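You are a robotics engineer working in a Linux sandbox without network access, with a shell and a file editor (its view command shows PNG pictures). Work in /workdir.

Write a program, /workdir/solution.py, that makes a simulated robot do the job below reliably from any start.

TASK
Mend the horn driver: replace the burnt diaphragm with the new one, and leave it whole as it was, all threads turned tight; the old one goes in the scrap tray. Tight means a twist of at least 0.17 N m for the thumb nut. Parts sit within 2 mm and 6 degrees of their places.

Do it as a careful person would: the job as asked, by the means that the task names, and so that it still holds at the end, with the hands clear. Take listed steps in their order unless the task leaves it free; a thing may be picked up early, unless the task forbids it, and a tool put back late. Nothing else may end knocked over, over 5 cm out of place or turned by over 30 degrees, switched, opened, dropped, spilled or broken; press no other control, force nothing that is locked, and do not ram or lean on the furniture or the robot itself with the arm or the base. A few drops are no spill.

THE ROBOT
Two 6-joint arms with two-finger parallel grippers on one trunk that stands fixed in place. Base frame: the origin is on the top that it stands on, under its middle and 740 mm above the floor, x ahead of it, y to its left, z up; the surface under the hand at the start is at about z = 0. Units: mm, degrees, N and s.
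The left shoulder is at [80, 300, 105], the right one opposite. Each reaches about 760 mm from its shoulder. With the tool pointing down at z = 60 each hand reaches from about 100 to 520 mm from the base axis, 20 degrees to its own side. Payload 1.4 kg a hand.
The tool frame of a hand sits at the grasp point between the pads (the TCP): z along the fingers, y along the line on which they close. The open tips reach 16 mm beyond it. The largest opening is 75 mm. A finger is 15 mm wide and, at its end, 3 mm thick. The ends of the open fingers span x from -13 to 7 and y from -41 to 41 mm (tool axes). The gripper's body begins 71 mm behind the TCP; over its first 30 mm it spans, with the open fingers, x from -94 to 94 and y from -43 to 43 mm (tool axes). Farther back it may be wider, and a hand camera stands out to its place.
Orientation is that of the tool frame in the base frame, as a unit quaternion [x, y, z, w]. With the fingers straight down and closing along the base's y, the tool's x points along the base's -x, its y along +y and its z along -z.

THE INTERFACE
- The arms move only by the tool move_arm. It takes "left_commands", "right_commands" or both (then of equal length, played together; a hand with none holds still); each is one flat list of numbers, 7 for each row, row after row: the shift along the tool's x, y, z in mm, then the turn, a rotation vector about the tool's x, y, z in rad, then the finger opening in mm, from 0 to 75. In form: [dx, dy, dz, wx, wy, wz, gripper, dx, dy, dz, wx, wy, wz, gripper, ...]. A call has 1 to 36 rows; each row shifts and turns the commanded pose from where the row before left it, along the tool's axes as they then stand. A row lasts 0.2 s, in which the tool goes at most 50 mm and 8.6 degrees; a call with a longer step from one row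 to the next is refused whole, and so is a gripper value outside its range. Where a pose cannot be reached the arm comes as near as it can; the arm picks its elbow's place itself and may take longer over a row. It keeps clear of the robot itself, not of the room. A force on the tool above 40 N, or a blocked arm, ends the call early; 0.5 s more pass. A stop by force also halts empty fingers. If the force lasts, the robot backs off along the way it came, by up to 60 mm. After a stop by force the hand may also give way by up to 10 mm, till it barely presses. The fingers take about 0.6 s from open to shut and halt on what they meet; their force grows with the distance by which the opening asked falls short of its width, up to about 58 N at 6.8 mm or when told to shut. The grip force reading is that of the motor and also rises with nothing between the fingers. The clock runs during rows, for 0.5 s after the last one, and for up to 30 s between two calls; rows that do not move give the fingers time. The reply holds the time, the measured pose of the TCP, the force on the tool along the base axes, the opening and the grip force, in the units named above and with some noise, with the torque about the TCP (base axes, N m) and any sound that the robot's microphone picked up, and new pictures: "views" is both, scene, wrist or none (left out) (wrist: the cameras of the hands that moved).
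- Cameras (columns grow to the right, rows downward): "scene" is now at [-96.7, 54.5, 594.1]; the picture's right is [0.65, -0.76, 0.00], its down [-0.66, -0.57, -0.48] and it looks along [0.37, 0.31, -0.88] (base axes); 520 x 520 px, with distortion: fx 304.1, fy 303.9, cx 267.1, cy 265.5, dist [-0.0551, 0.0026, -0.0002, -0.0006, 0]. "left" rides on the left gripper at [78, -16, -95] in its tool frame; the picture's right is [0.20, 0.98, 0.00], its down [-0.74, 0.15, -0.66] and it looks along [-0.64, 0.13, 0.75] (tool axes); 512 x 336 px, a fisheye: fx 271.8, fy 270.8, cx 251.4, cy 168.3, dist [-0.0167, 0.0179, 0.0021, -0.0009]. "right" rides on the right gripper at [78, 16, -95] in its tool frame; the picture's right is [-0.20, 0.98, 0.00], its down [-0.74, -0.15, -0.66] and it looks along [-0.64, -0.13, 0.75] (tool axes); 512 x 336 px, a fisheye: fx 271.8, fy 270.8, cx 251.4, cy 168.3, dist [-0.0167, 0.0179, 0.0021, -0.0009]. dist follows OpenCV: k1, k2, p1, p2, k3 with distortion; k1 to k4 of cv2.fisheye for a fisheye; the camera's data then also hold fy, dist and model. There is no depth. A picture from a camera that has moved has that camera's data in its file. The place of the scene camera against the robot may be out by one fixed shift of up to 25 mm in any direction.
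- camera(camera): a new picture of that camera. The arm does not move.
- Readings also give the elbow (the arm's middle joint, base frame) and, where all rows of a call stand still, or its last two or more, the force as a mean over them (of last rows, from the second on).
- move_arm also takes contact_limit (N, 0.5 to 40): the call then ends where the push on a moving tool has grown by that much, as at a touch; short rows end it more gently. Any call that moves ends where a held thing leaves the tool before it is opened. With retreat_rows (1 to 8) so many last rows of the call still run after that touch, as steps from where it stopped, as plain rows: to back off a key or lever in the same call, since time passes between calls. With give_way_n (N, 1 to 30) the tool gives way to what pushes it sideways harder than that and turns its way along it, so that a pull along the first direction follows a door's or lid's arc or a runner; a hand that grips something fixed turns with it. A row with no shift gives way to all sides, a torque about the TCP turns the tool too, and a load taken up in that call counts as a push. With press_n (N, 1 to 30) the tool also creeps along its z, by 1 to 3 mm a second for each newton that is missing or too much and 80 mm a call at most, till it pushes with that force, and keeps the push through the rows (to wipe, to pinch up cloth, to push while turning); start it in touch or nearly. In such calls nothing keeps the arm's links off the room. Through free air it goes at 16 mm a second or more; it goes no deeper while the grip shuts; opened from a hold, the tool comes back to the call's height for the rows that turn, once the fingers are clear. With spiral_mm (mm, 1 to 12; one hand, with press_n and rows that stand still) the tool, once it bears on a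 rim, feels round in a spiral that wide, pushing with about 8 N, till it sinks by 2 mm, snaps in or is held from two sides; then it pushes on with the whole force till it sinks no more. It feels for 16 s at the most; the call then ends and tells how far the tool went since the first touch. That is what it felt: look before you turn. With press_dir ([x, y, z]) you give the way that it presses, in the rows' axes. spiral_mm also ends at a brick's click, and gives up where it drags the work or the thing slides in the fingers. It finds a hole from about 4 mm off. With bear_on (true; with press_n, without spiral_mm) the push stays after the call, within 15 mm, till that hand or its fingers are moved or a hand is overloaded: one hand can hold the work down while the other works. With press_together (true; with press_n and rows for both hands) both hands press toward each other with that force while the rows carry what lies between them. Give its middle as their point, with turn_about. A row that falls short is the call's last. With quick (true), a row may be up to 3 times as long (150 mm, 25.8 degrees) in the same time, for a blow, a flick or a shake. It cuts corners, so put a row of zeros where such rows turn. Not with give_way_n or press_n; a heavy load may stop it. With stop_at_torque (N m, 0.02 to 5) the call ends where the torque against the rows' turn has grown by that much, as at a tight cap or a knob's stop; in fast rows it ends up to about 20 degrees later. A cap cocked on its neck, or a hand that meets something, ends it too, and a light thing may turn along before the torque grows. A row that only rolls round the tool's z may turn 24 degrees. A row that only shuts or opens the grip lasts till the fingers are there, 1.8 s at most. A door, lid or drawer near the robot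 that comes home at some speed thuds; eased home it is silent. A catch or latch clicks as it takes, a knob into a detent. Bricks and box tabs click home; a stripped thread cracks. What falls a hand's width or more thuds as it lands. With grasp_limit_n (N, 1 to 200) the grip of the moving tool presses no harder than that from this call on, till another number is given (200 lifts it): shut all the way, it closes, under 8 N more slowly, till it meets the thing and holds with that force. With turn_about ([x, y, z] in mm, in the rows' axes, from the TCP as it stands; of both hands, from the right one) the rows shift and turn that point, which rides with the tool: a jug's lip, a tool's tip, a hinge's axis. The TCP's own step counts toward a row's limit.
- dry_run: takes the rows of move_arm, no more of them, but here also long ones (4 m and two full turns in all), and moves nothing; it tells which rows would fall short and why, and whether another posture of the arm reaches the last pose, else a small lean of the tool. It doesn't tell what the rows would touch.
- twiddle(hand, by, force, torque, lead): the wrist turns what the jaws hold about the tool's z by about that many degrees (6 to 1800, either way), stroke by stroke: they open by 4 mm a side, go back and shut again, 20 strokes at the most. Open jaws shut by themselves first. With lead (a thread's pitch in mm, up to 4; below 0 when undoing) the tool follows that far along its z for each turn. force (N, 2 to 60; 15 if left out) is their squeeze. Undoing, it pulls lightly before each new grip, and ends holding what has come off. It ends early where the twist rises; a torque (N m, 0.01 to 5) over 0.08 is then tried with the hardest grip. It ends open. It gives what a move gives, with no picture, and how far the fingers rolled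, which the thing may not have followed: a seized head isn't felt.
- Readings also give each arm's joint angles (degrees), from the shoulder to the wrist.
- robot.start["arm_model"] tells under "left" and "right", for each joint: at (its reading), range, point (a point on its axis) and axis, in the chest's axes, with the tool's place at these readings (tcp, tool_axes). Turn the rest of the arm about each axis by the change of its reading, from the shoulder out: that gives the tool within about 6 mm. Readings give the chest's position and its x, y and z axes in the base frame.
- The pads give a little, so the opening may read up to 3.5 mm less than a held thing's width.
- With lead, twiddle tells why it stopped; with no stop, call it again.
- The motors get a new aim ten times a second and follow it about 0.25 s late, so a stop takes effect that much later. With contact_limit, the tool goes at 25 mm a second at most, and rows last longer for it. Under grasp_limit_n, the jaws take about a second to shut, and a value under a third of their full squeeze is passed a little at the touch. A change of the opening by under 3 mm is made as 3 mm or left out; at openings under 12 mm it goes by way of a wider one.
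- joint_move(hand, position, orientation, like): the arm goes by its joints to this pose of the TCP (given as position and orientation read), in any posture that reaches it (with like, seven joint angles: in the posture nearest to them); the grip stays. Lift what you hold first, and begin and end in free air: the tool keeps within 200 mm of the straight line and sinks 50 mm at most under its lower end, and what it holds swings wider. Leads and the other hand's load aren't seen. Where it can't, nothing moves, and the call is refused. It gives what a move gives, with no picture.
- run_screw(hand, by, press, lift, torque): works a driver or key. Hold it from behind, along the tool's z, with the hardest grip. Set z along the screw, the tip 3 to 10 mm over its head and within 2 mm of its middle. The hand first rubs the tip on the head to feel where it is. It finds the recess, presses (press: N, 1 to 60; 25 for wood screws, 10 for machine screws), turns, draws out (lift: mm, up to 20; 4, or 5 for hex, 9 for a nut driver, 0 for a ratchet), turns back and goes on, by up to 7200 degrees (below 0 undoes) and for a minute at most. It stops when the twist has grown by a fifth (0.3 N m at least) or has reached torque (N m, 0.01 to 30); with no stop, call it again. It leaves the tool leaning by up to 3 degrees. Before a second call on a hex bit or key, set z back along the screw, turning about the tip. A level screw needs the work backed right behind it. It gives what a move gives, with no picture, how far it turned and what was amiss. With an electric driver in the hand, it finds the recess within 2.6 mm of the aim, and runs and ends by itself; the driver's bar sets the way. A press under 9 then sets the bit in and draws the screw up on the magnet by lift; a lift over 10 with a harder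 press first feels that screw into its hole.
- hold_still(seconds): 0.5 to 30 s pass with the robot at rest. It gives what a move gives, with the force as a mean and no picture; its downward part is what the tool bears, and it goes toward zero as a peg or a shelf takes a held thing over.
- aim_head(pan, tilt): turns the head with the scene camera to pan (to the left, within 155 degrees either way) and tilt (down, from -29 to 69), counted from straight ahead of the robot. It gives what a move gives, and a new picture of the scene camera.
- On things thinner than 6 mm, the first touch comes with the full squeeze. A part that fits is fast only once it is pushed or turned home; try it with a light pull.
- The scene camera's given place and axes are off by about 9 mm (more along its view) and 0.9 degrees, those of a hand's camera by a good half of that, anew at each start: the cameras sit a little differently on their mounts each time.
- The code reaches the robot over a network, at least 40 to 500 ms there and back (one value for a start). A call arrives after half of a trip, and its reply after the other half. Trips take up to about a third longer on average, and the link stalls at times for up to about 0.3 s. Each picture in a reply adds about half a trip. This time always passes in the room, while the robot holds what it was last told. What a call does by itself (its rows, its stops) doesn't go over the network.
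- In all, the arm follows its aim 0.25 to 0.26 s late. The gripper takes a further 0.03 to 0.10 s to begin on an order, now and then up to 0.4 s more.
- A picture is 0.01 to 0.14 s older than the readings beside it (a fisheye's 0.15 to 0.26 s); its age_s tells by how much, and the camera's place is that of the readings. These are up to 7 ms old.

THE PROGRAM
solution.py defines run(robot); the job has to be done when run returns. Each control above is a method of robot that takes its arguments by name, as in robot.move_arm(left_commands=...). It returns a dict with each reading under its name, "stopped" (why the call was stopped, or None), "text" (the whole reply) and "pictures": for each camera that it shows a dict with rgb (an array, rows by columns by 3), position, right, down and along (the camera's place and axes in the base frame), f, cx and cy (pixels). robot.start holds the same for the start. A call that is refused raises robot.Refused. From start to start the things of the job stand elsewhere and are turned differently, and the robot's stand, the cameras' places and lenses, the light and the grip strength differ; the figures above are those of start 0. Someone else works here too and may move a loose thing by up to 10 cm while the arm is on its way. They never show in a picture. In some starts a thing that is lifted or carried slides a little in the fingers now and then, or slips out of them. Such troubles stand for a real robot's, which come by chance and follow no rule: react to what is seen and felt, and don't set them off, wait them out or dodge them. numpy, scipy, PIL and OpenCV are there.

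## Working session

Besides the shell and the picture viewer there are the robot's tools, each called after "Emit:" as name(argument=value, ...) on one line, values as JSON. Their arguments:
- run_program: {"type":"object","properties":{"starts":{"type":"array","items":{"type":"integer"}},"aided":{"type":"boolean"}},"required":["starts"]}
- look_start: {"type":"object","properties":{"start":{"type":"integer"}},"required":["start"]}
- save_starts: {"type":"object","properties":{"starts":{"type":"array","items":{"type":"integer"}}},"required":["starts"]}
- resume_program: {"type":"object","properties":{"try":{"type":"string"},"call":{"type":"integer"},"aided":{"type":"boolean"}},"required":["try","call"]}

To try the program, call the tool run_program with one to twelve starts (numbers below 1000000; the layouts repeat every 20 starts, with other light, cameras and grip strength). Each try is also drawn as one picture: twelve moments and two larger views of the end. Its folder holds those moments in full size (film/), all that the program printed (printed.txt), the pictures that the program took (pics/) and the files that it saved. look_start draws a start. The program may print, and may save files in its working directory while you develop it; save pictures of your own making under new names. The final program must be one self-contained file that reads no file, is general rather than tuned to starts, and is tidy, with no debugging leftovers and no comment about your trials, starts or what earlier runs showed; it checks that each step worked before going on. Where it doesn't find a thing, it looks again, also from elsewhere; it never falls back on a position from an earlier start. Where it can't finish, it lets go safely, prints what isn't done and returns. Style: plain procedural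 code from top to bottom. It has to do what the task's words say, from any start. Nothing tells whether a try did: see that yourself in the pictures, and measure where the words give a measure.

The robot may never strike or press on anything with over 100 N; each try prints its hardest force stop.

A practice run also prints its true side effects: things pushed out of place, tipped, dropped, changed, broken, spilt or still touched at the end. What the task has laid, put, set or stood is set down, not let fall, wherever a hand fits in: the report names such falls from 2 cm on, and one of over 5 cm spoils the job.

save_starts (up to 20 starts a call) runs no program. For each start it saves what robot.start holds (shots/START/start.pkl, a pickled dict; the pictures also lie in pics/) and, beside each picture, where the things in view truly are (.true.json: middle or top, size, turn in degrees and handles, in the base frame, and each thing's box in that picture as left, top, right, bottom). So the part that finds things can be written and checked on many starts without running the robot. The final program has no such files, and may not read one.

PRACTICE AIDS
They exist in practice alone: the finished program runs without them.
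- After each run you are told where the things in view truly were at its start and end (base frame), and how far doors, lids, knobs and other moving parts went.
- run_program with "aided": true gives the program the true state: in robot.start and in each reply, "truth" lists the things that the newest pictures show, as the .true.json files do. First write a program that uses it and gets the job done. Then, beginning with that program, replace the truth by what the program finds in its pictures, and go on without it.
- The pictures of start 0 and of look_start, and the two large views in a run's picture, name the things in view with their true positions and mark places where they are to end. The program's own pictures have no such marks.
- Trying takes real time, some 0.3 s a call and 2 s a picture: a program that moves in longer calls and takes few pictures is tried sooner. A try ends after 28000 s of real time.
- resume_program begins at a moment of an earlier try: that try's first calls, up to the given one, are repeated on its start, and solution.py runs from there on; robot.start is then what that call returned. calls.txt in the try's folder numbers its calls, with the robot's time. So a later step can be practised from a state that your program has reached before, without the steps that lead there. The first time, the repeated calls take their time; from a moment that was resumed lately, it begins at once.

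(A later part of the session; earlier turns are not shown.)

```bash
cd /workdir; cat src/a_geom.py src/d_arm.py
```

```text
import itertools
import math

import cv2
import numpy as np
from scipy.ndimage import binary_fill_holes
from scipy.spatial.transform import Rotation

# Sizes in mm. A shape is a list of upright drums (x, y, radius, bottom, top, edges), where
# edges names the outlines to look for: t = top rim, b = bottom rim, s = sides.
BOARD_Z = 16.0
PLATE_Z = 68.0
TRAVEL_Z = 135.0
WORK_AREA = np.array([300.0, 0, 0])
STUDS = [(56 * math.cos(a), 56 * math.sin(a)) for a in np.radians([180, 60, -60])]
MAGNET = ([(0, 0, 70, BOARD_Z, 56, ''), (0, 0, 67.4, 56, PLATE_Z, 't')]
          + [(x, y, 2.4, PLATE_Z, 81.1, 'bts') for x, y in STUDS])
DOME = (0, 0, 4, 16.6, 22, '')
# The parts. Each shows a circle of this radius and colour at the height top. It is gripped at the
# height middle, with the TCP at the height hold, and meets its seat when it is still lead above it.
# It can lie with its axis at the angles rests from the vertical.
NUT = {'name': 'thumb nut', 'top': 24.5, 'radius': 11.7, 'colour': 'brass', 'span': 12, 'symmetry': 0,
       'middle': 18.5, 'hold': 26, 'opening': 40, 'force': 50, 'lead': 2.2, 'rests': (0, 90, 180),
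       'shape': [(0, 0, 2.6, 0, 1, 'b'), (0, 0, 7.1, 0, 12.6, 'bs'), (0, 0, 12, 12.6, 24.4, 'bts'),
                 (0, 0, 10.4, 24.4, 26.2, 't')]}
CAP = {'name': 'back cap', 'top': 22, 'radius': 27.15, 'colour': 'blue', 'span': 67, 'symmetry': 120,
       'middle': 14, 'hold': 24, 'opening': 72, 'force': 35, 'lead': 13, 'rests': (0,),
       'shape': ([(0, 0, 27.15, 0, 21, 'bts'), (0, 0, 25, 21, 23.2, 't')]
                 + [(x, y, 10.6, 0, 5, 'bt') for x, y in STUDS] + [(x, y, 3.4, 4.9, 5, 't') for x, y in STUDS])}
NEW = {'name': 'new diaphragm', 'top': 16, 'radius': 22.6, 'colour': 'bright', 'span': 23, 'symmetry': 0,
       'middle': 11, 'hold': 24, 'opening': 60, 'force': 8, 'lead': 6, 'rests': (0, 90, 180),
       'shape': [(0, 0, 17.5, 0, 6, ''), (0, 0, 22.6, 6.6, 15.5, 'bts'), (0, 0, 17.2, 15.5, 16.6, 't'), DOME]}
BURNT = dict(NEW, name='burnt diaphragm', colour='dark', force=12,
             shape=[(0, 0, 17.5, 0, 7, ''), (0, 0, 22.35, 7.5, 15.5, 'bts'), (0, 0, 17.55, 15.5, 16.6, 't'), DOME])
TRAY = {'side': 94, 'floor': 20, 'rim': 42,
        'shape': [(0, 0, 50, 0, 20, '')] + [(x, y, 5, 0, 42, '') for x in range(-44, 45, 11) for y in range(-44, 45, 11)
                                            if 44 in (abs(x), abs(y))]}
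# The nuts: height of the foot when home and when off the thread, and the turn between, in degrees.
HOME_Z, FREE_Z, THREAD = 73.0, 79.0, 2160
TIGHT = 0.17
TOUCH = 9.0
# How far the hand can lean at the board before its body touches.
TILT = 42.0
# Where to slide a part to, in turn, until it sinks into its seat.
SHIFTS = [(0, 0), (0, 0), (1.3, 0), (-1.3, 0), (0, 1.3), (0, -1.3)]
# A finger's outline as its camera sees it: (x, distance from the gripping face, z).
FINGER = np.array([[7.8, 20.2, -45], [7.9, 7.4, -14.5], [7.7, 2.6, 12.2], [7.7, 0, 12.7],
                   [-5.1, -0.4, 10.5], [-55.3, 2.7, -45]])
DOWN = np.diag([-1.0, 1.0, -1.0])


class Mishap(Exception):
    """A step did not work out."""


# ---------------------------------------------------------------- poses and cameras

def frame(place=(0, 0, 0), axes=np.eye(3)):
    pose = np.eye(4)
    pose[:3, :3], pose[:3, 3] = axes, place
    return pose


def turn(degrees):
    return Rotation.from_rotvec(degrees, degrees=True).as_matrix()


def turn_of(axes):
    return Rotation.from_matrix(axes).as_rotvec(degrees=True)


def inv(pose):
    return frame(-pose[:3, :3].T @ pose[:3, 3], pose[:3, :3].T)


def apply(pose, points):
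    return np.asarray(points, float) @ pose[:3, :3].T + pose[:3, 3]


def norm(vector):
    return float(np.linalg.norm(vector))


def first(items):
    return items[0]


def wrap(angle, period=360):
    return (angle + period / 2) % period - period / 2


def about_z(angle):
    return frame(axes=turn([0, 0, angle]))


def raised(pose, height):
    return frame([0, 0, height]) @ pose


def lean(pose):
    """Angle between a part's axis and the vertical."""
    return math.degrees(math.acos(np.clip(pose[2, 2], -1, 1)))


def between(pose, other):
    """Angle between the axes of two parts."""
    return lean(inv(pose) @ other)


def pitch(hold):
    """The angle between a held part's axis and the fingers."""
    return 180 - lean(hold)


def levelled(pose):
    return frame(pose[:3, 3], turn([0, 0, math.degrees(math.atan2(pose[1, 0] - pose[0, 1], pose[0, 0] + pose[1, 1]))]))


def bearing(direction):
    return math.degrees(math.atan2(direction[1], direction[0]))


def middle_of(part, pose):
    return apply(pose, [0, 0, part['middle']])


def lowest(part, pose):
    """The height of a part's lowest point."""
    slope = math.sin(math.radians(lean(pose)))
    return min(apply(pose, [x, y, z])[2] - r * slope for x, y, r, low, high, _ in part['shape'] for z in (low, high))


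def resting(part, place, axes):
    """The pose of a part with these axes that rests on place."""
    pose = frame(place - axes[:, 2] * part['middle'], axes)
    return raised(pose, place[2] - lowest(part, pose))


def righted(part, pose, angle):
    """A part's pose, turned about its middle by this angle towards the upright."""
    axis = np.cross(pose[:3, 2], [0, 0, 1])
    axes = turn(axis * angle / max(norm(axis), 1e-9)) @ pose[:3, :3]
    return frame(middle_of(part, pose) - axes[:, 2] * part['middle'], axes)


def pointed(part, pose, axis):
    """A part's pose, swung about its middle the shortest way to have this axis."""
    swing = Rotation.align_vectors([axis], [pose[:3, 2]])[0].as_matrix()
    return frame(middle_of(part, pose) - np.multiply(axis, part['middle']), swing @ pose[:3, :3])


def camera_pose(pic):
    axes = np.array([pic['right'], pic['down'], pic['along']], float).T
    return frame(pic['position'], Rotation.from_matrix(axes).as_matrix())


def project(pic, points):
    """Pixels of points given in the camera's frame."""
    k = pic['dist']
    r = np.maximum(np.hypot(points[..., 0], points[..., 1]), 1e-9)
    if pic['model'] == 'fisheye':
        t = np.arctan2(r, points[..., 2])
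        scale = t * np.polyval([k[3], k[2], k[1], k[0], 1], t * t) / r
    else:
        t = np.minimum(r / np.maximum(points[..., 2], 1e-6), 2.0)
        scale = t * np.polyval([k[4], k[1], k[0], 1], t * t) / r
    return points[..., :2] * scale[..., None] * [pic['f'], pic['fy']] + [pic['cx'], pic['cy']]


def rays(pic, pixels):
    """Unit directions of pixels in the camera's frame."""
    k = pic['dist']
    xy = (np.asarray(pixels, float) - [pic['cx'], pic['cy']]) / [pic['f'], pic['fy']]
    t = d = np.maximum(np.linalg.norm(xy, axis=-1, keepdims=True), 1e-9)
    fisheye = pic['model'] == 'fisheye'
    for _ in range(8):
        t = d / np.polyval([k[3], k[2], k[1], k[0], 1] if fisheye else [k[4], k[1], k[0], 1], t * t)
    t = t if fisheye else np.arctan(t)
    return np.concatenate([np.sin(t) * xy / d, np.cos(t)], -1)


def sample(image, pixels):
    flat = pixels.reshape(-1, pixels.shape[-2], 2).astype(np.float32)
    values = cv2.remap(image, flat, None, cv2.INTER_LINEAR, borderMode=cv2.BORDER_REPLICATE)
    return values.reshape(pixels.shape[:-1] + image.shape[2:])


def tone(pic):
    if 'tone' not in pic:
        lifted = 16 * np.sqrt(np.asarray(pic['rgb'], np.float32) + 6)
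        pic['tone'] = cv2.GaussianBlur(lifted, (0, 0), 0.7)
    return pic['tone']


# ---------------------------------------------------------------- one arm
# An arm is a dict. Its true pose is the read one plus an error that is learnt from its camera:
# steady offsets of the joints and of the room, and a rest that holds until the next picture.

RADII = np.arange(100, 521, 15)


def new_arm(robot, name):
    side = 1 if name == 'left' else -1
    axes = np.array([[0.2031 * side, 0.9791, 0], [-0.7383, 0.1532 * side, -0.6569], [-0.6432, 0.1334 * side, 0.754]])
    mount = frame([78, -16 * side, -95.5], Rotation.from_matrix(axes.T).as_matrix())
    spread = np.array([1.5, 1, 1, 1, 2, 2, 4, 15, 15, 3, 4.0])
    arm = {'robot': robot, 'name': name, 'reply': robot.start, 'grip': 75.0, 'mount': mount, 'calibrated': False,
           'model': {key: np.array(value, float) for key, value in robot.start['arm_model'][name].items()},
           'chest': frame(robot.start['chest position'], np.array(robot.start['chest axes'], float).T),
           'offsets': np.zeros(11), 'doubt': np.diag(spread ** 2), 'rest': np.zeros(6),
           'held': None, 'hold': None, 'meant': None}
    arm['base'] = apply(arm['chest'], arm['model']['point'][0])[:2]
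    arm['home'] = read_pose(arm)[:3, 3]
    arm['ceilings'] = [next((z for z in np.arange(TRAVEL_Z, 20, -10)
                             if reaches(arm, upright([*arm['base'] + [r, 0], z + 5], 0))), 0.0) for r in RADII]
    return arm


def reading(arm, what):
    return np.array(arm['reply'][arm['name'] + '_' + what], float)


def read_pose(arm):
    return frame(reading(arm, 'position'), Rotation.from_quat(reading(arm, 'orientation')).as_matrix())


def chain(arm, angles):
    """The tool's pose at these joint angles, and how a degree of each joint shifts and turns it."""
    model, link, joints = arm['model'], arm['chest'], []
    for point, axis, change in zip(model['point'], model['axis'], angles - model['at']):
        joints.append((apply(link, point), link[:3, :3] @ axis))
        axes = turn(axis * change)
        link = link @ frame(point - axes @ point, axes)
    pose = link @ frame(model['tcp'], model['tool_axes'].T)
    points, axes = np.array(joints).transpose(1, 0, 2)
    return pose, np.c_[np.radians(np.cross(axes, pose[:3, 3] - points)), axes].T


def difference(pose, goal):
    return np.r_[goal[:3, 3] - pose[:3, 3], turn_of(goal[:3, :3] @ pose[:3, :3].T)]


def displaced(pose, by):
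    return frame(pose[:3, 3] + by[:3], turn(by[3:]) @ pose[:3, :3])


def joints_for(arm, goal, angles):
    for _ in range(12):
        pose, slopes = chain(arm, angles)
        step = np.linalg.solve(slopes.T @ slopes + 1e-3 * np.eye(7), slopes.T @ difference(pose, goal))
        angles = angles + step / max(1.0, np.abs(step).max() / 25)
        if np.abs(step).max() < 0.3:
            break
    return angles


def error_slopes(arm, angles):
    pose, slopes = chain(arm, angles)
    return np.c_[slopes, np.eye(6)[:, :3], np.r_[np.radians(np.cross([0, 0, 1], pose[:3, 3])), 0, 0, 1]]


def error_at(arm, angles):
    return error_slopes(arm, angles) @ arm['offsets'] + arm['rest']


def tool(arm):
    return displaced(read_pose(arm), error_at(arm, reading(arm, 'joint angles')))


def camera(arm):
    return tool(arm) @ arm['mount']


def learn(arm, true):
    """Take in a measured true pose of the tool."""
    slopes, doubt = error_slopes(arm, reading(arm, 'joint angles')), arm['doubt']
    error = difference(read_pose(arm), true)
    gain = doubt @ slopes.T @ np.linalg.inv(slopes @ doubt @ slopes.T + np.diag([4, 4, 4, 0.5, 0.5, 0.8]))
    arm['offsets'] = arm['offsets'] + gain @ (error - slopes @ arm['offsets'])
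    arm['doubt'] = doubt - gain @ slopes @ doubt
    arm['rest'] = error - slopes @ arm['offsets']


def upright(place, yaw):
    return frame(place, turn([0, 0, yaw]) @ DOWN)


def yaw_of(pose):
    return math.degrees(math.atan2(-pose[0, 1], pose[1, 1]))


def heading(arm, place):
    """The yaw at which the wrist is in the middle of its range over this place."""
    return math.degrees(math.atan2(place[1] - arm['base'][1], place[0] - arm['base'][0]))


def twist(arm, pose):
    return wrap(yaw_of(pose) - heading(arm, pose[:3, 3]))


def reaches(arm, pose):
    angles = joints_for(arm, pose, arm['model']['at'])
    low, high = arm['model']['range'].T
    margin = np.minimum((high - low) / 2 - 0.5, 1.0)
    return gap(chain(arm, angles)[0], pose)[0] < 1 and bool(np.all((angles > low + margin) & (angles < high - margin)))


def ceiling(arm, place):
    """How high the hand can travel over this place, pointing down."""
    return float(np.interp(norm(place[:2] - arm['base']), RADII, arm['ceilings'], 0, 0))


def gap(pose, goal):
    by = difference(pose, goal)
    return norm(by[:3]), norm(by[3:])


def rows_along(arm, poses, step=25.0, angle=7.0, start=None):
    """Rows that take the tool from where it is, or from start, through these true poses."""
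    here, angles, rows = tool(arm) if start is None else start, reading(arm, 'joint angles'), []
    last = displaced(here, -error_at(arm, angles))
    for goal in poses:
        by = difference(here, goal)
        count = max(1, math.ceil(max(norm(by[:3]) / step, norm(by[3:]) / angle)))
        for k in range(1, count + 1):
            pose = displaced(here, by * k / count)
            angles = joints_for(arm, displaced(pose, -error_at(arm, angles)), angles)
            aim = displaced(pose, -error_at(arm, angles))
            change, last = inv(last) @ aim, aim
            rows.append([*change[:3, 3], *np.radians(turn_of(change[:3, :3]))])
        here = goal
    return rows


def still(count):
    return [[0.0] * 6] * count


def commands(arm, rows):
    return {arm['name'] + '_commands': [float(value) for row in rows for value in [*row, arm['grip']]]}


def clear_of_body(arm, pose):
    """Whether the arm gets down to this pose, with some room, without meeting the robot itself."""
    inward = arm['base'] - pose[:2, 3]
    if norm(inward) > 220:
        return True
    pose = frame([*6 * inward / norm(inward), -4]) @ pose
    rows = rows_along(arm, [upright([*pose[:2, 3], TRAVEL_Z - 20], yaw_of(pose)), pose], 500, 120)
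    return 'fall short' not in arm['robot'].dry_run(**commands(arm, rows))['text']


def play(arm, rows, **options):
    """Run rows. Tells whether a torque limit ended them; any other stop, or a lost part, is a mishap."""
    options = {name: value for name, value in options.items() if value is not None}
    for start in range(0, len(rows), 36):
        arm['reply'] = arm['robot'].move_arm(**commands(arm, rows[start:start + 36]), **options)
        stopped, arm['meant'] = arm['reply']['stopped'] or '', None
        if arm['held'] and ('left the tool' in stopped or reading(arm, 'width') < arm['held']['radius']):
            part, arm['held'] = arm['held'], None
            last = levelled(tool(arm) @ arm['hold'])
            part.update(pose=raised(last, BOARD_Z - last[2, 3]), fitted=False)
            raise Mishap('the %s slipped out of the fingers' % part['name'])
        if stopped and 'torque' not in stopped:
            raise Mishap(stopped)
        if stopped:
            return True
    return False


def move(arm, goal, within=3.0, tries=5, **options):
    """Go to goal, and make up for the soft joints until the readings are within so many mm of it."""
    for _ in range(tries):
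        distance, angle = gap(tool(arm), goal)
        if distance <= within and angle <= max(within, 1.5):
            break
        play(arm, rows_along(arm, [goal]), **options)


def rise(arm):
    here = tool(arm)
    if here[2, 3] < ceiling(arm, here[:3, 3]) - 8:
        out = here @ frame([0, 0, -25])
        top = upright([*out[:2, 3], ceiling(arm, out[:3, 3])], yaw_of(here))
        play(arm, rows_along(arm, [out, top] if top[2, 3] > out[2, 3] else [top]))
        move(arm, top, 8, 2)


def travel(arm, place, yaw):
    """Rise, and go over place at the travelling height."""
    rise(arm)
    here = tool(arm)
    ends = np.array([[*here[:2, 3], twist(arm, here)], [*place[:2], wrap(yaw - heading(arm, place))]])
    count = math.ceil(max(norm(ends[1, :2] - ends[0, :2]) / 24, abs(ends[1, 2] - ends[0, 2]) / 6.5, 1))
    poses = [upright([*p[:2], ceiling(arm, p)], heading(arm, p) + p[2]) for p in np.linspace(*ends, count + 1)[1:]]
    play(arm, rows_along(arm, poses, 35, 8))
    move(arm, poses[-1], 8, 2)


def lower(arm, goal, lead, depth):
    """Feel the way down to goal until the tool bears on something, or is depth below goal. The tool
    is kept on goal's vertical until it is lead above it. Gives the height over goal at the end."""
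    heights = [tool(arm)[2, 3] - goal[2, 3]]
    for _ in range(40):
        free = heights[-1] > lead + 0.5 and reading(arm, 'wrist_force')[2] < 3
        play(arm, rows_along(arm, [raised(goal, heights[-1] - 2) if free else raised(tool(arm), -2)]))
        heights.append(tool(arm)[2, 3] - goal[2, 3])
        stalled = len(heights) > 2 and heights[-3] - heights[-1] < 1 and reading(arm, 'wrist_force')[2] > 4
        if stalled or heights[-1] < -depth:
            break
    return heights[-1]


def set_grip(arm, opening, force=200):
    arm['grip'] = float(opening)
    play(arm, still(2), grasp_limit_n=force)


def picture(arm, rows=()):
    play(arm, [*rows, *still(1)], views='wrist')
    return dict(arm['reply']['pictures'][arm['name']], mount=arm['mount'], width=float(reading(arm, 'width')))


def calibrate(arm):
    """Find where the camera sits against the fingers."""
    pics = []
    for opening in (45, 75):
        set_grip(arm, opening)
        pics.append(picture(arm))
    mount, share = fit_mount(pics, arm['mount'])
    if share > 0.6:
        arm.update(mount=mount, calibrated=True)
```

```bash
cd /workdir; cat src/e_see.py
```

```text
# ---------------------------------------------------------------- knowing where things are
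# A part is either fitted, and then sits at its seat in the driver's frame, or held, or lies at its pose.

def new_job(robot):
    nuts = [dict(NUT, fitted=True, pose=None, seat=frame([x, y, HOME_Z])) for x, y in STUDS]
    cap = dict(CAP, fitted=True, pose=None, seat=frame([0, 0, PLATE_Z]))
    burnt = dict(BURNT, fitted=True, pose=None, seat=frame([0, 0, PLATE_Z - 6]))
    new = dict(NEW, fitted=False, pose=None, seat=burnt['seat'])
    return {'robot': robot, 'arms': [new_arm(robot, 'left'), new_arm(robot, 'right')], 'arm': None,
            'nuts': nuts, 'cap': cap, 'burnt': burnt, 'new': new, 'parts': nuts + [cap, burnt, new],
            'driver': None, 'driver seen': False, 'tray': None, 'scene shift': np.zeros(3), 'board': None}


def is_nut(part):
    return part['name'] == NUT['name']


def pose_of(job, part):
    return job['driver'] @ part['seat'] if part['fitted'] else part['pose']


def driver_shape(job, without=None):
    fitted = [part for part in job['parts'] if part['fitted'] and part is not without]
    return MAGNET + [drum for part in fitted for drum in moved(part['shape'], *part['seat'][:3, 3])]


def obstacles(job, without):
    """Shapes and poses of the driver, the tray and the parts that lie about."""
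    held = [arm['held'] for arm in job['arms']] + [without]
    things = [(part['shape'], part['pose']) for part in job['parts']
              if not part['fitted'] and not any(part is other for other in held)]
    things += [(driver_shape(job, without), job['driver']), (TRAY['shape'], job['tray'])]
    return [(shape, pose) for shape, pose in things if pose is not None]


def covers_of(job, part, view):
    """What may hide a loose part from a camera."""
    return [(shape, inv(view) @ pose) for shape, pose in obstacles(job, part)]


def scene_views(job):
    """Pictures of the scene camera and its poses: as the head stands, then turned to either side."""
    robot = job['robot']
    for pan in (None, 30, -10, 65, -50):
        reply = robot.camera(camera='scene') if pan is None else robot.aim_head(pan=pan, tilt=58)
        pic = dict(reply['pictures']['scene'])
        yield pic, frame(job['scene shift']) @ camera_pose(pic)


def go_home(arm):
    if norm(tool(arm)[:2, 3] - arm['home'][:2]) > 30:
        travel(arm, arm['home'], heading(arm, arm['home']))


def go_over(job, arm, place, yaw=None):
    """Send the other hand out of the way and this one over place."""
    for other in job['arms']:
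        if other is not arm:
            go_home(other)
    travel(arm, place, heading(arm, place) if yaw is None else yaw)
    if not arm['calibrated'] and not arm['held']:
        calibrate(arm)


def turned_nut(arm, pic):
    """The hold of a nut that is not upright in the fingers, or was not; else None."""
    was = arm['hold']
    axes = [turn([0, angle, 0])[:, 2] for angle in range(0, 360, 10)] + [[0, 1, 0], [0, -1, 0]]
    kinds = [(0, [inv(arm['mount']) @ pointed(NUT, was, axis)]) for axis in axes]
    for pose in nuts_among(pic, [kinds + [(-0.06, [inv(arm['mount']) @ was])]], [], 12)[:1]:
        if max(pitch(arm['mount'] @ pose), pitch(was)) > 20:
            return arm['mount'] @ pose
    return None


def see_held(arm, pic):
    """Measure whether the held part has slid in the fingers; gives what it covers in the picture."""
    part = arm['held']
    if not part:
        return []
    guess, pivot = inv(arm['mount']) @ arm['hold'], (0, 0, part['top'])
    pose, share = fit(pic, part['shape'], guess, [0.8, 0.8, 1.5, 2, 2, 2], 8, pivot=pivot)
    if is_nut(part) and (share < 0.6 or pitch(arm['hold']) > 20 or roughness(pic, pose) > 0.5):
        hold = turned_nut(arm, pic)
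        if hold is not None:
            arm['hold'] = hold
            return [(part['shape'], inv(arm['mount']) @ hold)]
    if share < 0.6:
        wide = fit(pic, part['shape'], guess, [4, 4, 6, 10, 10, 10], 30, pivot=pivot)
        pose, share = wide if wide[1] > share + 0.1 else (pose, share)
    was, now = apply(guess, pivot), apply(pose, pivot)
    if share > 0.45:
        slid = part['symmetry'] or norm(now - was) > 0.8 or gap(pose, guess)[1] > 2
        arm['hold'] = arm['mount'] @ (pose if slid else frame(now * norm(was) / norm(now) - was) @ guess)
    return [(part['shape'], pose)]


def see_driver(job, without=None, rows=()):
    """Take a picture, after these rows, and learn from it where the hand is against the driver."""
    arm = job['arm']
    pic = picture(arm, rows)
    covers = see_held(arm, pic)
    if without:
        covers.append((without['shape'], inv(camera(arm)) @ pose_of(job, without)))
    guess, shape = inv(camera(arm)) @ job['driver'], driver_shape(job, without)
    pose, share = fit(pic, shape, guess, [4, 4, 3, 0.7, 0.7, 0.25 if arm['held'] else 0.7], 14, covers, (0, 0, 80))
    if share < 0.6:
        pose, share = fit(pic, shape, guess, [4, 4, 3, 1.5, 1.5, 2], 14, covers, (0, 0, 80), 8)
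    distance, angle = gap(pose @ frame([0, 0, 80]), guess @ frame([0, 0, 80]))
    if share < 0.55 or distance > 12 or angle > 8:
        job['driver seen'] = False
        raise Mishap('the driver is not where it was')
    learn(arm, job['driver'] @ inv(pose) @ inv(arm['mount']))
    return pic


def glimpse_driver(job, arm, pic):
    """Where a picture happens to show the driver well, learn from it where the hand is."""
    guess, shape = inv(camera(arm)) @ job['driver'], driver_shape(job)
    if in_view(pic, shape, guess, []) > 0.4:
        pose, share = fit(pic, shape, guess, [8, 8, 4, 1, 1, 1.5], 30, pivot=(0, 0, 80))
        if share > 0.65:
            learn(arm, job['driver'] @ inv(pose) @ inv(arm['mount']))


def driver_in(job, pic, view, middle, span, near):
    """The driver's pose in a picture, or None."""
    mark, foot = (CAP, PLATE_Z) if job['cap']['fitted'] else ({'top': PLATE_Z, 'radius': 67.4, 'colour': 'bright'}, 0)
    axes = np.eye(3) if job['driver'] is None else job['driver'][:3, :3]
    slack = [8, 8, 8, 3, 3, 3] if near else [4, 4, 15, 1, 1, 3]
    for place in likely_places(pic, view, mark, foot, middle, span)[0]:
        guess = inv(view) @ frame([*place[:2], 0], axes)
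        pose, share = fit(pic, driver_shape(job), guess, slack, 10 * near, see_held(job['arm'], pic) if near else [],
                          (0, 0, 80), 60)
        if share > 0.6:
            return view @ pose
    return None


def grounded(pose):
    return frame([*apply(pose, [0, 0, 80])[:2], 0], levelled(pose)[:3, :3])


def find_driver(job):
    """Find the driver from the head, then closely with the hand that is nearer to it."""
    fresh = job['board'] is None
    for pic, view in scene_views(job):
        rough = driver_in(job, pic, view, WORK_AREA, 450, False)
        if rough is None:
            for arm in job['arms']:
                go_home(arm)
            continue
        rough = job['driver'] = grounded(rough)
        arm = job['arm'] = job['arm'] or min(job['arms'], key=lambda arm: norm(rough[:2, 3] - arm['base']))
        go_over(job, arm, rough[:3, 3])
        near = picture(arm)
        close = driver_in(job, near, camera(arm), rough[:3, 3], 100, True)
        if close is None:
            continue
        job['driver'] = frame(grounded(close)[:3, 3], (rough if fresh else grounded(close))[:3, :3])
        learn(arm, job['driver'] @ inv(close) @ tool(arm))
        if fresh:
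            job['scene shift'] = job['driver'][:3, 3] - rough[:3, 3]
            view = frame(job['scene shift']) @ view
            job['board'] = bare_board(pic, view, job['driver'], driver_shape(job))
            trays = [tray_in(*sight, job['driver'][:3, 3], 300) for sight in ((pic, view), (near, camera(arm)))]
            job['tray'] = next((pose for pose in trays if pose is not None), None)
        job['driver seen'] = True
        return
    raise Mishap('the driver was not found')


def postures(part, place, angle, step):
    """The ways in which a part may lie at place with its axis at this angle from the vertical."""
    return [resting(part, place, turn([0, 0, way]) @ turn([0, angle, 0]))
            for way in range(0, 360, step if angle % 180 else 360)]


def can_rest(job, place):
    """Whether there is something to rest on at place: the driver's plate, the board or the table."""
    grid, bare = job['board']
    away = norm(place[:2] - job['driver'][:2, 3])
    if place[2] > BOARD_Z:
        return away < 75
    on_board = bare[np.linalg.norm(grid - place[:2], axis=2) < 12].all()
    return away > 65 and place[0] > 40 and arm_for(job, place, -40) and (place[2] > 0 or not on_board)


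def nut_at(job, pic, view, nut, places, expected=()):
    """The pose of a loose nut that a picture shows at one of these places, or None.
    Expected poses are preferred."""
    others = [other for other in job['parts'] if other is not nut and pose_of(job, other) is not None]

    def vacant(point):
        return all(norm(point - middle_of(other, pose_of(job, other))) > other['radius'] + 6 for other in others)

    def kinds(place):
        for angle, step, doubt in ((0, 0, 0), (90, 10, 0), (180, 0, 0), (45, 30, 0.06), (135, 30, 0.06)):
            poses = [inv(view) @ pose for pose in postures(nut, place, angle, step)]
            yield from ((doubt, poses[k:k + 12]) for k in range(0, len(poses), 12))
        yield from ((-0.08, [inv(view) @ pose]) for pose in expected)

    poses = nuts_among(pic, [list(kinds(place)) for place in places], covers_of(job, nut, view), 14)
    return next((view @ pose for pose in poses if vacant(middle_of(nut, view @ pose))), None)


def part_in(job, arm, part, middle, span):
    """The pose of a loose part within span of middle, from a new picture of this hand, or None."""
    pic = picture(arm)
    glimpse_driver(job, arm, pic)
    view = camera(arm)
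    covers = covers_of(job, part, view)

    def judged(guess, slack):
        pose, share = fit(pic, part['shape'], guess, slack, 12, covers, (0, 0, part['top']), part['symmetry'] / 2)
        if coloured(pic, part, pose, covers) < 0.2:
            return 0.0, None
        steady = min(abs(lean(view @ pose) - angle) for angle in part['rests']) < 8
        return share * min(1.0, 0.4 + in_view(pic, part['shape'], pose, covers)) + 0.05 * steady, view @ pose

    levels = [likely_places(pic, view, part, foot, middle, span) for foot in (BOARD_Z, 0.0, PLATE_Z)]
    circles, patches = ([place for level in levels for place in level[k] if can_rest(job, place)] for k in (0, 1))
    if is_nut(part):
        return nut_at(job, pic, view, part, patches)
    found = [(0.65, None)]
    for place in circles:
        found.append(judged(inv(view) @ frame(place), [5, 5, 4, 3, 3, 3]))
        if found[-1][0] > 0.85:
            return found[-1][1]
    guesses = [inv(view) @ pose for place in circles + patches for angle in range(0, max(part['rests'][-1], 60) + 1, 30)
               for pose in postures(part, place, angle, 30)]
    guesses = [guess for guess in guesses if coloured(pic, part, guess, covers) > 0.12]
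    guesses.sort(key=lambda guess: -on_edges(pic, part['shape'], guess, covers, 12).max())
    found += [judged(guess, [8, 8, 8, 12, 12, 3]) for guess in guesses[:12]]
    return max(found, key=first)[1]


def places_to_look(job, part):
    last = None if part['pose'] is None else part['pose'][:3, 3]
    if last is not None:
        yield last
    middle = job['driver'][:3, 3] if last is None else last
    for pic, view in scene_views(job):
        circles, patches = likely_places(pic, view, part, BOARD_Z, *((WORK_AREA, 400) if last is None else (last, 200)))
        yield from circles[:2] + patches[:2]
    for radius, count in ((100, 6), (220, 10)):
        for way in np.linspace(0, 2 * np.pi, count, endpoint=False):
            yield middle + [radius * math.cos(way), radius * math.sin(way), 0]


def arm_for(job, place, spare=0):
    """The working arm if it reaches place, else the other, else None."""
    arms = sorted(job['arms'], key=lambda arm: arm is not job['arm'])
    return next((arm for arm in arms if ceiling(arm, place) >= 75 + spare), None)


def look_for(job, part, place, likely):
    """Look for a loose part round place, from three sides if it is likely there, and note its pose.
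    Gives the arm that saw it, or None."""
    arm = arm_for(job, place, -25 * likely)
    if not arm:
        return None
    way = place[:2] - arm['base']
    stand = arm['base'] + way * np.clip(norm(way), 130, 420 if likely else 360) / norm(way)
    for wrist in (0, 70, -70) if likely else (0,):
        go_over(job, arm, stand, heading(arm, stand) + wrist)
        pose = part_in(job, arm, part, place, 130)
        if pose is not None:
            turned = turn_of((inv(pose) @ part['pose'])[:3, :3])[2] if part['symmetry'] else 0
            part['pose'] = pose @ about_z(turned - wrap(turned, part['symmetry'] or 360))
            return arm
    return None


def locate(job, part):
    """Find a loose part; gives the arm whose hand is then over it."""
    tried, last = [], part['pose']
    for place in places_to_look(job, part):
        if any(norm(place[:2] - there[:2]) < 25 for there in tried):
            continue
        likely = last is not None and not tried
        tried.append(place)
        for _ in range(3):
            arm = look_for(job, part, place, likely)
            if not arm:
                break
            if norm(part['pose'][:2, 3] - place[:2]) < 40 and ceiling(arm, part['pose'][:3, 3]) >= 50:
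                return arm
            place, likely = part['pose'][:3, 3], True
    part['pose'] = last
    raise Mishap('the %s was not found' % part['name'])


def see_part(job, arm, part):
    """Take a picture and correct the pose of a loose part under the hand."""
    pic = picture(arm)
    view, was = camera(arm), part['pose']
    guess, covers = inv(view) @ was, covers_of(job, part, view)
    shown = in_view(pic, part['shape'], guess, covers)
    if is_nut(part) and shown > 0.7:
        pose = nut_at(job, pic, view, part, [np.r_[middle_of(part, was)[:2], lowest(part, was)]], [was])
        if pose is not None and between(pose, was) > 25:
            part['pose'] = pose
            raise Mishap('the thumb nut lies another way')
        if pose is not None and lean(was) > 25:
            part['pose'] = frame(middle_of(part, pose) - middle_of(part, was)) @ was
    if shown < 0.3 or is_nut(part) and lean(was) > 25:
        return
    slack = [5, 5, 2, 3, 3, 2] if lean(was) < 45 else [5, 5, 4, 5, 5, 2]
    pose, share = fit(pic, part['shape'], guess, slack, 16, covers, (0, 0, part['top']), 4 * bool(part['symmetry']))
    if share < 0.5:
        raise Mishap('the %s is not where it was' % part['name'])
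    part['pose'] = view @ pose


def see_seated(job, part, slack):
    """How a fitted part sits against its seat."""
    arm, nut = job['arm'], is_nut(part)
    for again in (False, True):
        if again:
            rise(arm)
        pic = see_driver(job, part if again or not nut else None)
        view = inv(camera(arm))
        guess = view @ pose_of(job, part)
        covers = [(driver_shape(job, part)[len(MAGNET):], view @ job['driver'])] if nut else []
        pose, share = fit(pic, part['shape'], guess, np.add(slack, 3 * again), 8 + 12 * again, covers,
                          (0, 0, part['top']))
        if share > 0.45 and again and nut:
            raise Mishap('the hand was not over the thumb nut')
        if share > 0.45:
            return inv(guess) @ pose
    part.update(pose=pose_of(job, part), fitted=False)
    raise Mishap('the %s is not on its seat' % part['name'])


def find_tray(job):
    for pic, view in scene_views(job):
        job['tray'] = tray_in(pic, view, WORK_AREA, 550)
        if job['tray'] is not None:
            return
        place = job['driver'][:3, 3] + [0, -math.copysign(130, job['arm']['base'][1]), 0]
        if ceiling(job['arm'], place) > 100:
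            go_over(job, job['arm'], place)
    raise Mishap('the scrap tray was not found')
```

```bash
cd /workdir; cat src/f_handle.py
```

```text
# ---------------------------------------------------------------- picking up and putting down

BODY = np.array([(x, y, -71) for x in np.linspace(-94, 94, 15) for y in np.linspace(-43, 43, 7)])


def finger_points(opening):
    return np.array([(x, side * (opening / 2 + y), z)
                     for z, back, thick in ((15, -7, 3), (0, -18, 5), (-15, -30, 8), (-30, -43, 13), (-45, -56, 20))
                     for x in np.linspace(back, 8, 5) for y in (0, thick) for side in (1, -1)])


def clearances(things, hands, points, ground):
    """For each pose of the hand, how near these of its points come to what stands higher than ground."""
    hands, nearest = np.array(hands), np.full(len(hands), 99.0)
    points = points @ hands[:, :3, :3].transpose(0, 2, 1) + hands[:, None, :3, 3]
    for shape, pose in things:
        local = apply(inv(pose), points)
        for x, y, r, _, high, _ in shape:
            if pose[2, 3] + high > ground + 4:
                away = np.maximum(np.hypot(local[..., 0] - x, local[..., 1] - y) - r, local[..., 2] - high)
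                nearest = np.minimum(nearest, away.min(1))
    return nearest


def freest(job, arm, part, ground, hands, needed, costs=0.0):
    """The numbers of those poses that the hand can take with the room needed, the freest first."""
    things = obstacles(job, part)
    body = clearances(things, hands, BODY, ground)
    room = np.minimum(clearances(things, hands, finger_points(part['opening']), ground), body)
    view = clearances(things, hands, np.linspace([12, 0, 5], arm['mount'][:3, 3], 12), ground)
    twists = np.abs([twist(arm, hand) for hand in hands])
    costs = costs + 8 * np.maximum(12 - np.minimum(room, np.maximum(view, 4)), 0) + 30 * np.maximum(2 - room, 0)
    for k in np.argsort(costs + 0.3 * twists):
        fits = room[k] > needed and body[k] > 2 and twists[k] < 100
        if fits and reaches(arm, hands[k]) and clear_of_body(arm, hands[k]):
            yield k


def gripping(part, pose, axis, angle, tilt):
    """The pose of the tool round a part: turned by angle from one of its axes, and leaning by tilt."""
    axes = turn([0, 0, bearing(pose[:3, axis]) + angle]) @ turn([0, tilt, 0]) @ DOWN
    hand = frame(middle_of(part, pose), axes) @ frame([0, 0, part['middle'] - part['hold']])
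    return raised(hand, max(0, lowest(part, pose) + 19 - hand[2, 3]))


def best_grip(job, arm, part, pose):
    """How to grip a part: across its axis and as nearly from its top as there is room for.
    A nut that lies on its side can also be taken by its ends."""
    axis, leaning = 2 if 30 < lean(pose) < 150 else 0, lean(pose) * (5 < lean(pose) < TILT)
    start = (bearing(pose[:3, 2]) - bearing(pose[:3, axis])) * (lean(pose) > 5)
    grips, hands, costs = [], [], []
    for angle in start + np.arange(0, 360, 15):
        for tilt in (0,) if part['fitted'] else {0, leaning, -leaning, 20, -20, TILT, -TILT}:
            hand = gripping(part, pose, axis, angle, tilt)
            hold = inv(hand) @ pose
            skew = math.degrees(math.asin(min(abs(hold[1, 2]), 1)))
            seated = job['driver'] @ part['seat'] @ inv(hold)
            stays = not part['symmetry'] or pitch(hold) > 8 or abs(twist(arm, seated)) < 95
            if stays and (skew < 12 or skew > 80 and is_nut(part)):
                grips.append((axis, angle, tilt))
                hands.append(hand)
                costs.append(70 * sum(pitch(hold) > limit for limit in (8, 52, 142)) + 0.3 * abs(tilt) + min(skew, 15))
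    return next((grips[k] for k in freest(job, arm, part, lowest(part, pose), hands, -10, np.array(costs))), None)


def grip_turns(job, arm, part, pose):
    """Whether a fallen part at pose would be gripped so that it can be turned towards the upright."""
    grip = best_grip(job, arm, part, pose)
    return grip and pitch(inv(gripping(part, pose, *grip)) @ pose) < lean(pose) - 35


def best_release(job, arm, spot, tilt=TILT):
    """The pose of the tool, leaning by tilt at most, that puts the held part on spot as nearly upright
    as it can. A part that stays on its side or head is laid so that the next grip can turn it."""
    part, hold = arm['held'], arm['hold']
    rest = next((angle for angle in part['rests'] if pitch(hold) - tilt < angle + 10), 0)
    pose = righted(part, frame(axes=DOWN) @ hold, np.clip(pitch(hold) - rest, -tilt, tilt))
    start = bearing(spot[:3, 0]) - bearing(pose[:3, 0])
    poses = [resting(part, spot[:3, 3], turn([0, 0, start + angle]) @ pose[:3, :3])
             for angle in range(0, 360, part['symmetry'] or 15)]
    hands = [pose @ inv(hold) for pose in poses]
    for k in freest(job, arm, part, spot[2, 3], hands, 4 if pitch(hold) > 10 else 0):
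        if not rest or not tilt or rest < lean(part['pose']) - 45:
            return hands[k]
        if all(grip_turns(job, arm, part, resting(part, spot[:3, 3], turn([0, 0, error]) @ poses[k][:3, :3]))
               for error in (-12, 12)):
            return hands[k]
    return None


def take_hold(arm, part, pose):
    set_grip(arm, 0, part['force'])
    if abs(reading(arm, 'width') - 2 * part['radius'] + 0.5) > 3.5 or reading(arm, 'finger_force') < 3:
        raise Mishap('the fingers missed the %s' % part['name'])
    hold = inv(tool(arm)) @ pose
    if is_nut(part) and (reading(arm, 'width') > 24.2) != (abs(hold[1, 2]) > 0.7):
        raise Mishap('the thumb nut sits askew in the fingers')
    hold[1, 3] = -hold[1, 2] * part['hold'] / 2
    arm.update(held=part, hold=hold)
    part.update(pose=pose, fitted=False)


def grasp(job, arm, part):
    """Take a part from its seat or from where it lies, and lift it."""
    grip = best_grip(job, arm, part, pose_of(job, part))
    if not grip:
        raise Mishap('the hand cannot reach the %s' % part['name'])

    def goal():
        return gripping(part, pose_of(job, part), *grip)

    arm['grip'] = part['opening']
    go_over(job, arm, goal()[:3, 3], yaw_of(goal()))
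    for height, within in ((45, 6), (24, 3), (0, 1.5)):
        if goal()[2, 3] + height < tool(arm)[2, 3]:
            move(arm, raised(goal(), height), within, contact_limit=None if height else TOUCH)
        if part['fitted']:
            see_driver(job)
        else:
            see_part(job, arm, part)
    move(arm, goal(), 1.5, 3, contact_limit=TOUCH)
    if gap(tool(arm), goal())[0] > 6:
        raise Mishap('the hand does not get down to the %s' % part['name'])
    take_hold(arm, part, pose_of(job, part))
    see_held(arm, picture(arm))
    rise(arm)


def free_spots(job, part, near, arms):
    """Poses on the bare board with room for the part and in reach of these arms, those close to near first."""
    grid, bare = job['board']
    free = bare.copy()
    kept = [(other['shape'], other['spot']) for other in job['parts'] if 'spot' in other and other is not part]
    for shape, pose in obstacles(job, part) + kept:
        for x, y, r, _, _, _ in shape:
            free[np.linalg.norm(grid - apply(pose, [x, y, 0])[:2], axis=2) < r + 4] = 0
    room = 3 * cv2.distanceTransform(free, cv2.DIST_L2, 5)
    away = np.array([np.linalg.norm(grid - arm['base'], axis=2) for arm in arms])
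    height = np.min([np.interp(radii, RADII, arm['ceilings'], 0, 0) for radii, arm in zip(away, arms)], 0)
    cost = np.linalg.norm(grid - near[:2], axis=2) + TRAVEL_Z - height + 3 * np.maximum(180 - away.min(0), 0)
    options = []
    for angle in range(0, part['symmetry'] or 1, 30):
        spare = room - part['radius'] - 24
        for x, y, r, _, _, _ in part['shape']:
            u, v = np.round(apply(about_z(angle), [x, y, 0])[:2] / 3).astype(int)
            spare = np.minimum(spare, np.roll(room, (-v, -u), (0, 1)) - r - 12)
        merit = 8 * np.minimum(spare, 0) - cost - 1e4 * ((height < 85) | (spare < -14))
        options += [(value, angle, cell) for cell, value in peaks(merit, 8, 30) if value > -1e4]
    return [frame([*grid[cell], BOARD_Z]) @ about_z(angle) for _, angle, cell in sorted(options, reverse=True)]


def let_go(arm):
    part, pose = arm['held'], tool(arm) @ arm['hold']
    part['pose'] = righted(part, pose, min((lean(pose) - angle for angle in part['rests']), key=abs))
    play(arm, [[0, 0, -2.5, 0, 0, 0]])
    arm['held'] = None
    set_grip(arm, part['opening'] - 4)


def put_down(job, arm, goal, anyhow=False):
    """Let the held part go with the tool at goal. Where it doesn't meet the ground there, lift it again,
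    unless it is to be let go anyhow, at any touch."""
    pose = goal @ arm['hold']
    move(arm, raised(goal, 14), 3)
    see_held(arm, picture(arm))
    turned = gap(goal, pose @ inv(arm['hold']))[1]
    if turned < 8:
        goal = pose @ inv(arm['hold'])
    level = 25 if anyhow else 5 if arm is job['arm'] and pitch(arm['hold']) < 20 else 12
    landed = False
    if turned < 20 or anyhow:
        move(arm, raised(goal, 8 if level < 10 else 12), 2.5, 3)
        landed = abs(lower(arm, goal, 2, level + 1)) < level
    if landed:
        let_go(arm)
    else:
        rise(arm)
    return landed


def set_aside(job, arm, arms=None):
    """Put the held part down on a free place of the board."""
    part, misses = arm['held'], 0
    spots = free_spots(job, part, (tool(arm) if arms is None else job['driver'])[:3, 3], arms or [arm])
    part.pop('spot', None)
    for tilt, spot in itertools.product((TILT, 0), spots):
        goal = best_release(job, arm, spot, tilt) if misses < 4 else None
        if goal is None:
            continue
        go_over(job, arm, goal[:3, 3], yaw_of(goal))
        if lean(goal) < 170:
            move(arm, raised(goal, 50), 8, 2)
        if put_down(job, arm, goal, misses > 1):
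            see_part(job, arm, part)
            rise(arm)
            return
        misses += 1
        grid, bare = job['board']
        bare[np.linalg.norm(grid - spot[:2, 3], axis=2) < 10] = 0
    raise Mishap('no place was found for the %s' % part['name'])


def within_reach(job, part):
    """Find a loose part; where only the other hand reaches it, that hand passes it on over the board."""
    for _ in range(3):
        arm = locate(job, part)
        if arm is job['arm']:
            return
        grasp(job, arm, part)
        set_aside(job, arm, job['arms'])
    raise Mishap('the %s stays out of reach' % part['name'])


def pick_up(job, part):
    """Take a part from its top. One that has fallen over is first stood up, a quarter turn at a time."""
    arm = job['arm']
    for _ in range(7):
        if arm['held'] is part:
            if pitch(arm['hold']) < 10:
                return
            set_aside(job, arm)
        if not part['fitted']:
            within_reach(job, part)
        grasp(job, arm, part)
    raise Mishap('the %s could not be stood up' % part['name'])


def lay_in_tray(job):
    arm = job['arm']
    for _ in range(5):
        if job['tray'] is None:
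            find_tray(job)
        place = job['tray'][:3, 3]
        go_over(job, arm, place)
        for height in (75, 40, 0):
            job['tray'] = tray_in(picture(arm), camera(arm), place, 180)
            if job['tray'] is None or norm(job['tray'][:3, 3] - place) > 30:
                break
            if height:
                place = job['tray'][:3, 3]
                goal = best_release(job, arm, raised(job['tray'], TRAY['floor']))
                if goal is None:
                    raise Mishap('the hand cannot reach the scrap tray')
                move(arm, raised(goal, min(height, ceiling(arm, place) - 45)), 3)
            elif put_down(job, arm, goal):
                rise(arm)
                return
    raise Mishap('the burnt diaphragm could not be laid in the tray')


def slide_in(job, part, goal):
    """Slide the held part towards its seat, bearing lightly on the rim, until it sinks in."""
    arm, sunk = job['arm'], False
    asked = tool(arm)[:2, 3]
    for shift in np.repeat(SHIFTS, 4, 0):
        here = tool(arm)[:3, 3]
        way = goal()[:2, 3] + shift - here[:2]
        step = np.r_[way * np.clip(2 * norm(way), 1, 3) / max(norm(way), 0.4),
                     np.clip(reading(arm, 'wrist_force')[2] - 5, -2, 1)]
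        see_driver(job, rows=rows_along(arm, [frame(here + step, goal()[:3, :3])]))
        asked = asked + step[:2]
        sunk = tool(arm)[2, 3] - goal()[2, 3] < part['lead'] - min(3, part['lead'] / 2)
        if sunk or norm(asked - here[:2]) > 35:
            break
    play(arm, rows_along(arm, [frame([*0.5 * (tool(arm)[:2, 3] - asked), 0]) @ tool(arm)]))
    return sunk


def bring_to_seat(job, part, wrist):
    """Bring the held part down into its seat; tells whether it got there. A nut is first set down
    beside its thread, since the height of that touch tells best how far it is from the camera."""
    arm, nut = job['arm'], is_nut(part)
    place = (job['driver'] @ part['seat'])[:3, 3]
    angle = heading(arm, place) + wrist - yaw_of(job['driver'] @ part['seat'] @ inv(arm['hold']))

    def goal():
        if pitch(arm['hold']) > 18:
            raise Mishap('the %s has turned in the fingers' % part['name'])
        return job['driver'] @ part['seat'] @ about_z(0 if part['symmetry'] else angle) @ inv(arm['hold'])

    aside = frame([0, 3 * nut, 0])
    go_over(job, arm, goal()[:3, 3], yaw_of(goal()))
    see_driver(job)
    for height, within in ((14, 3), (7, 1.5)):
        move(arm, raised(goal(), part['lead'] + height) @ aside, within)
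        see_driver(job)
    height = lower(arm, goal() @ aside, part['lead'], 5)
    if height < 3 and not nut:
        return True
    see_driver(job)
    error = tool(arm)[2, 3] - goal()[2, 3] - part['lead']
    if abs(error) > 5:
        return False
    sight = apply(arm['hold'], [0, 0, part['top']]) - arm['mount'][:3, 3]
    arm['hold'] = frame(sight / sight[2] * error * (not part['symmetry'])) @ arm['hold']
    return slide_in(job, part, goal) and (nut or lower(arm, goal(), part['lead'], 5) < 3)


def fit_part(job, part):
    """Put the diaphragm or the cap in its seat, and see that it sits there."""
    pick_up(job, part)
    if not any(bring_to_seat(job, part, 0) for _ in range(2)):
        raise Mishap('the %s does not go into its seat' % part['name'])
    let_go(job['arm'])
    part['fitted'] = True
    move(job['arm'], raised(tool(job['arm']), 20), 6)
    off = see_seated(job, part, [2, 2, 2, 3, 3, 3])
    if norm(apply(off, [0, 0, part['top']]) - [0, 0, part['top']]) > 4 or lean(off) > 5:
        part.update(pose=pose_of(job, part) @ off, fitted=False)
        raise Mishap('the %s sits badly' % part['name'])
```

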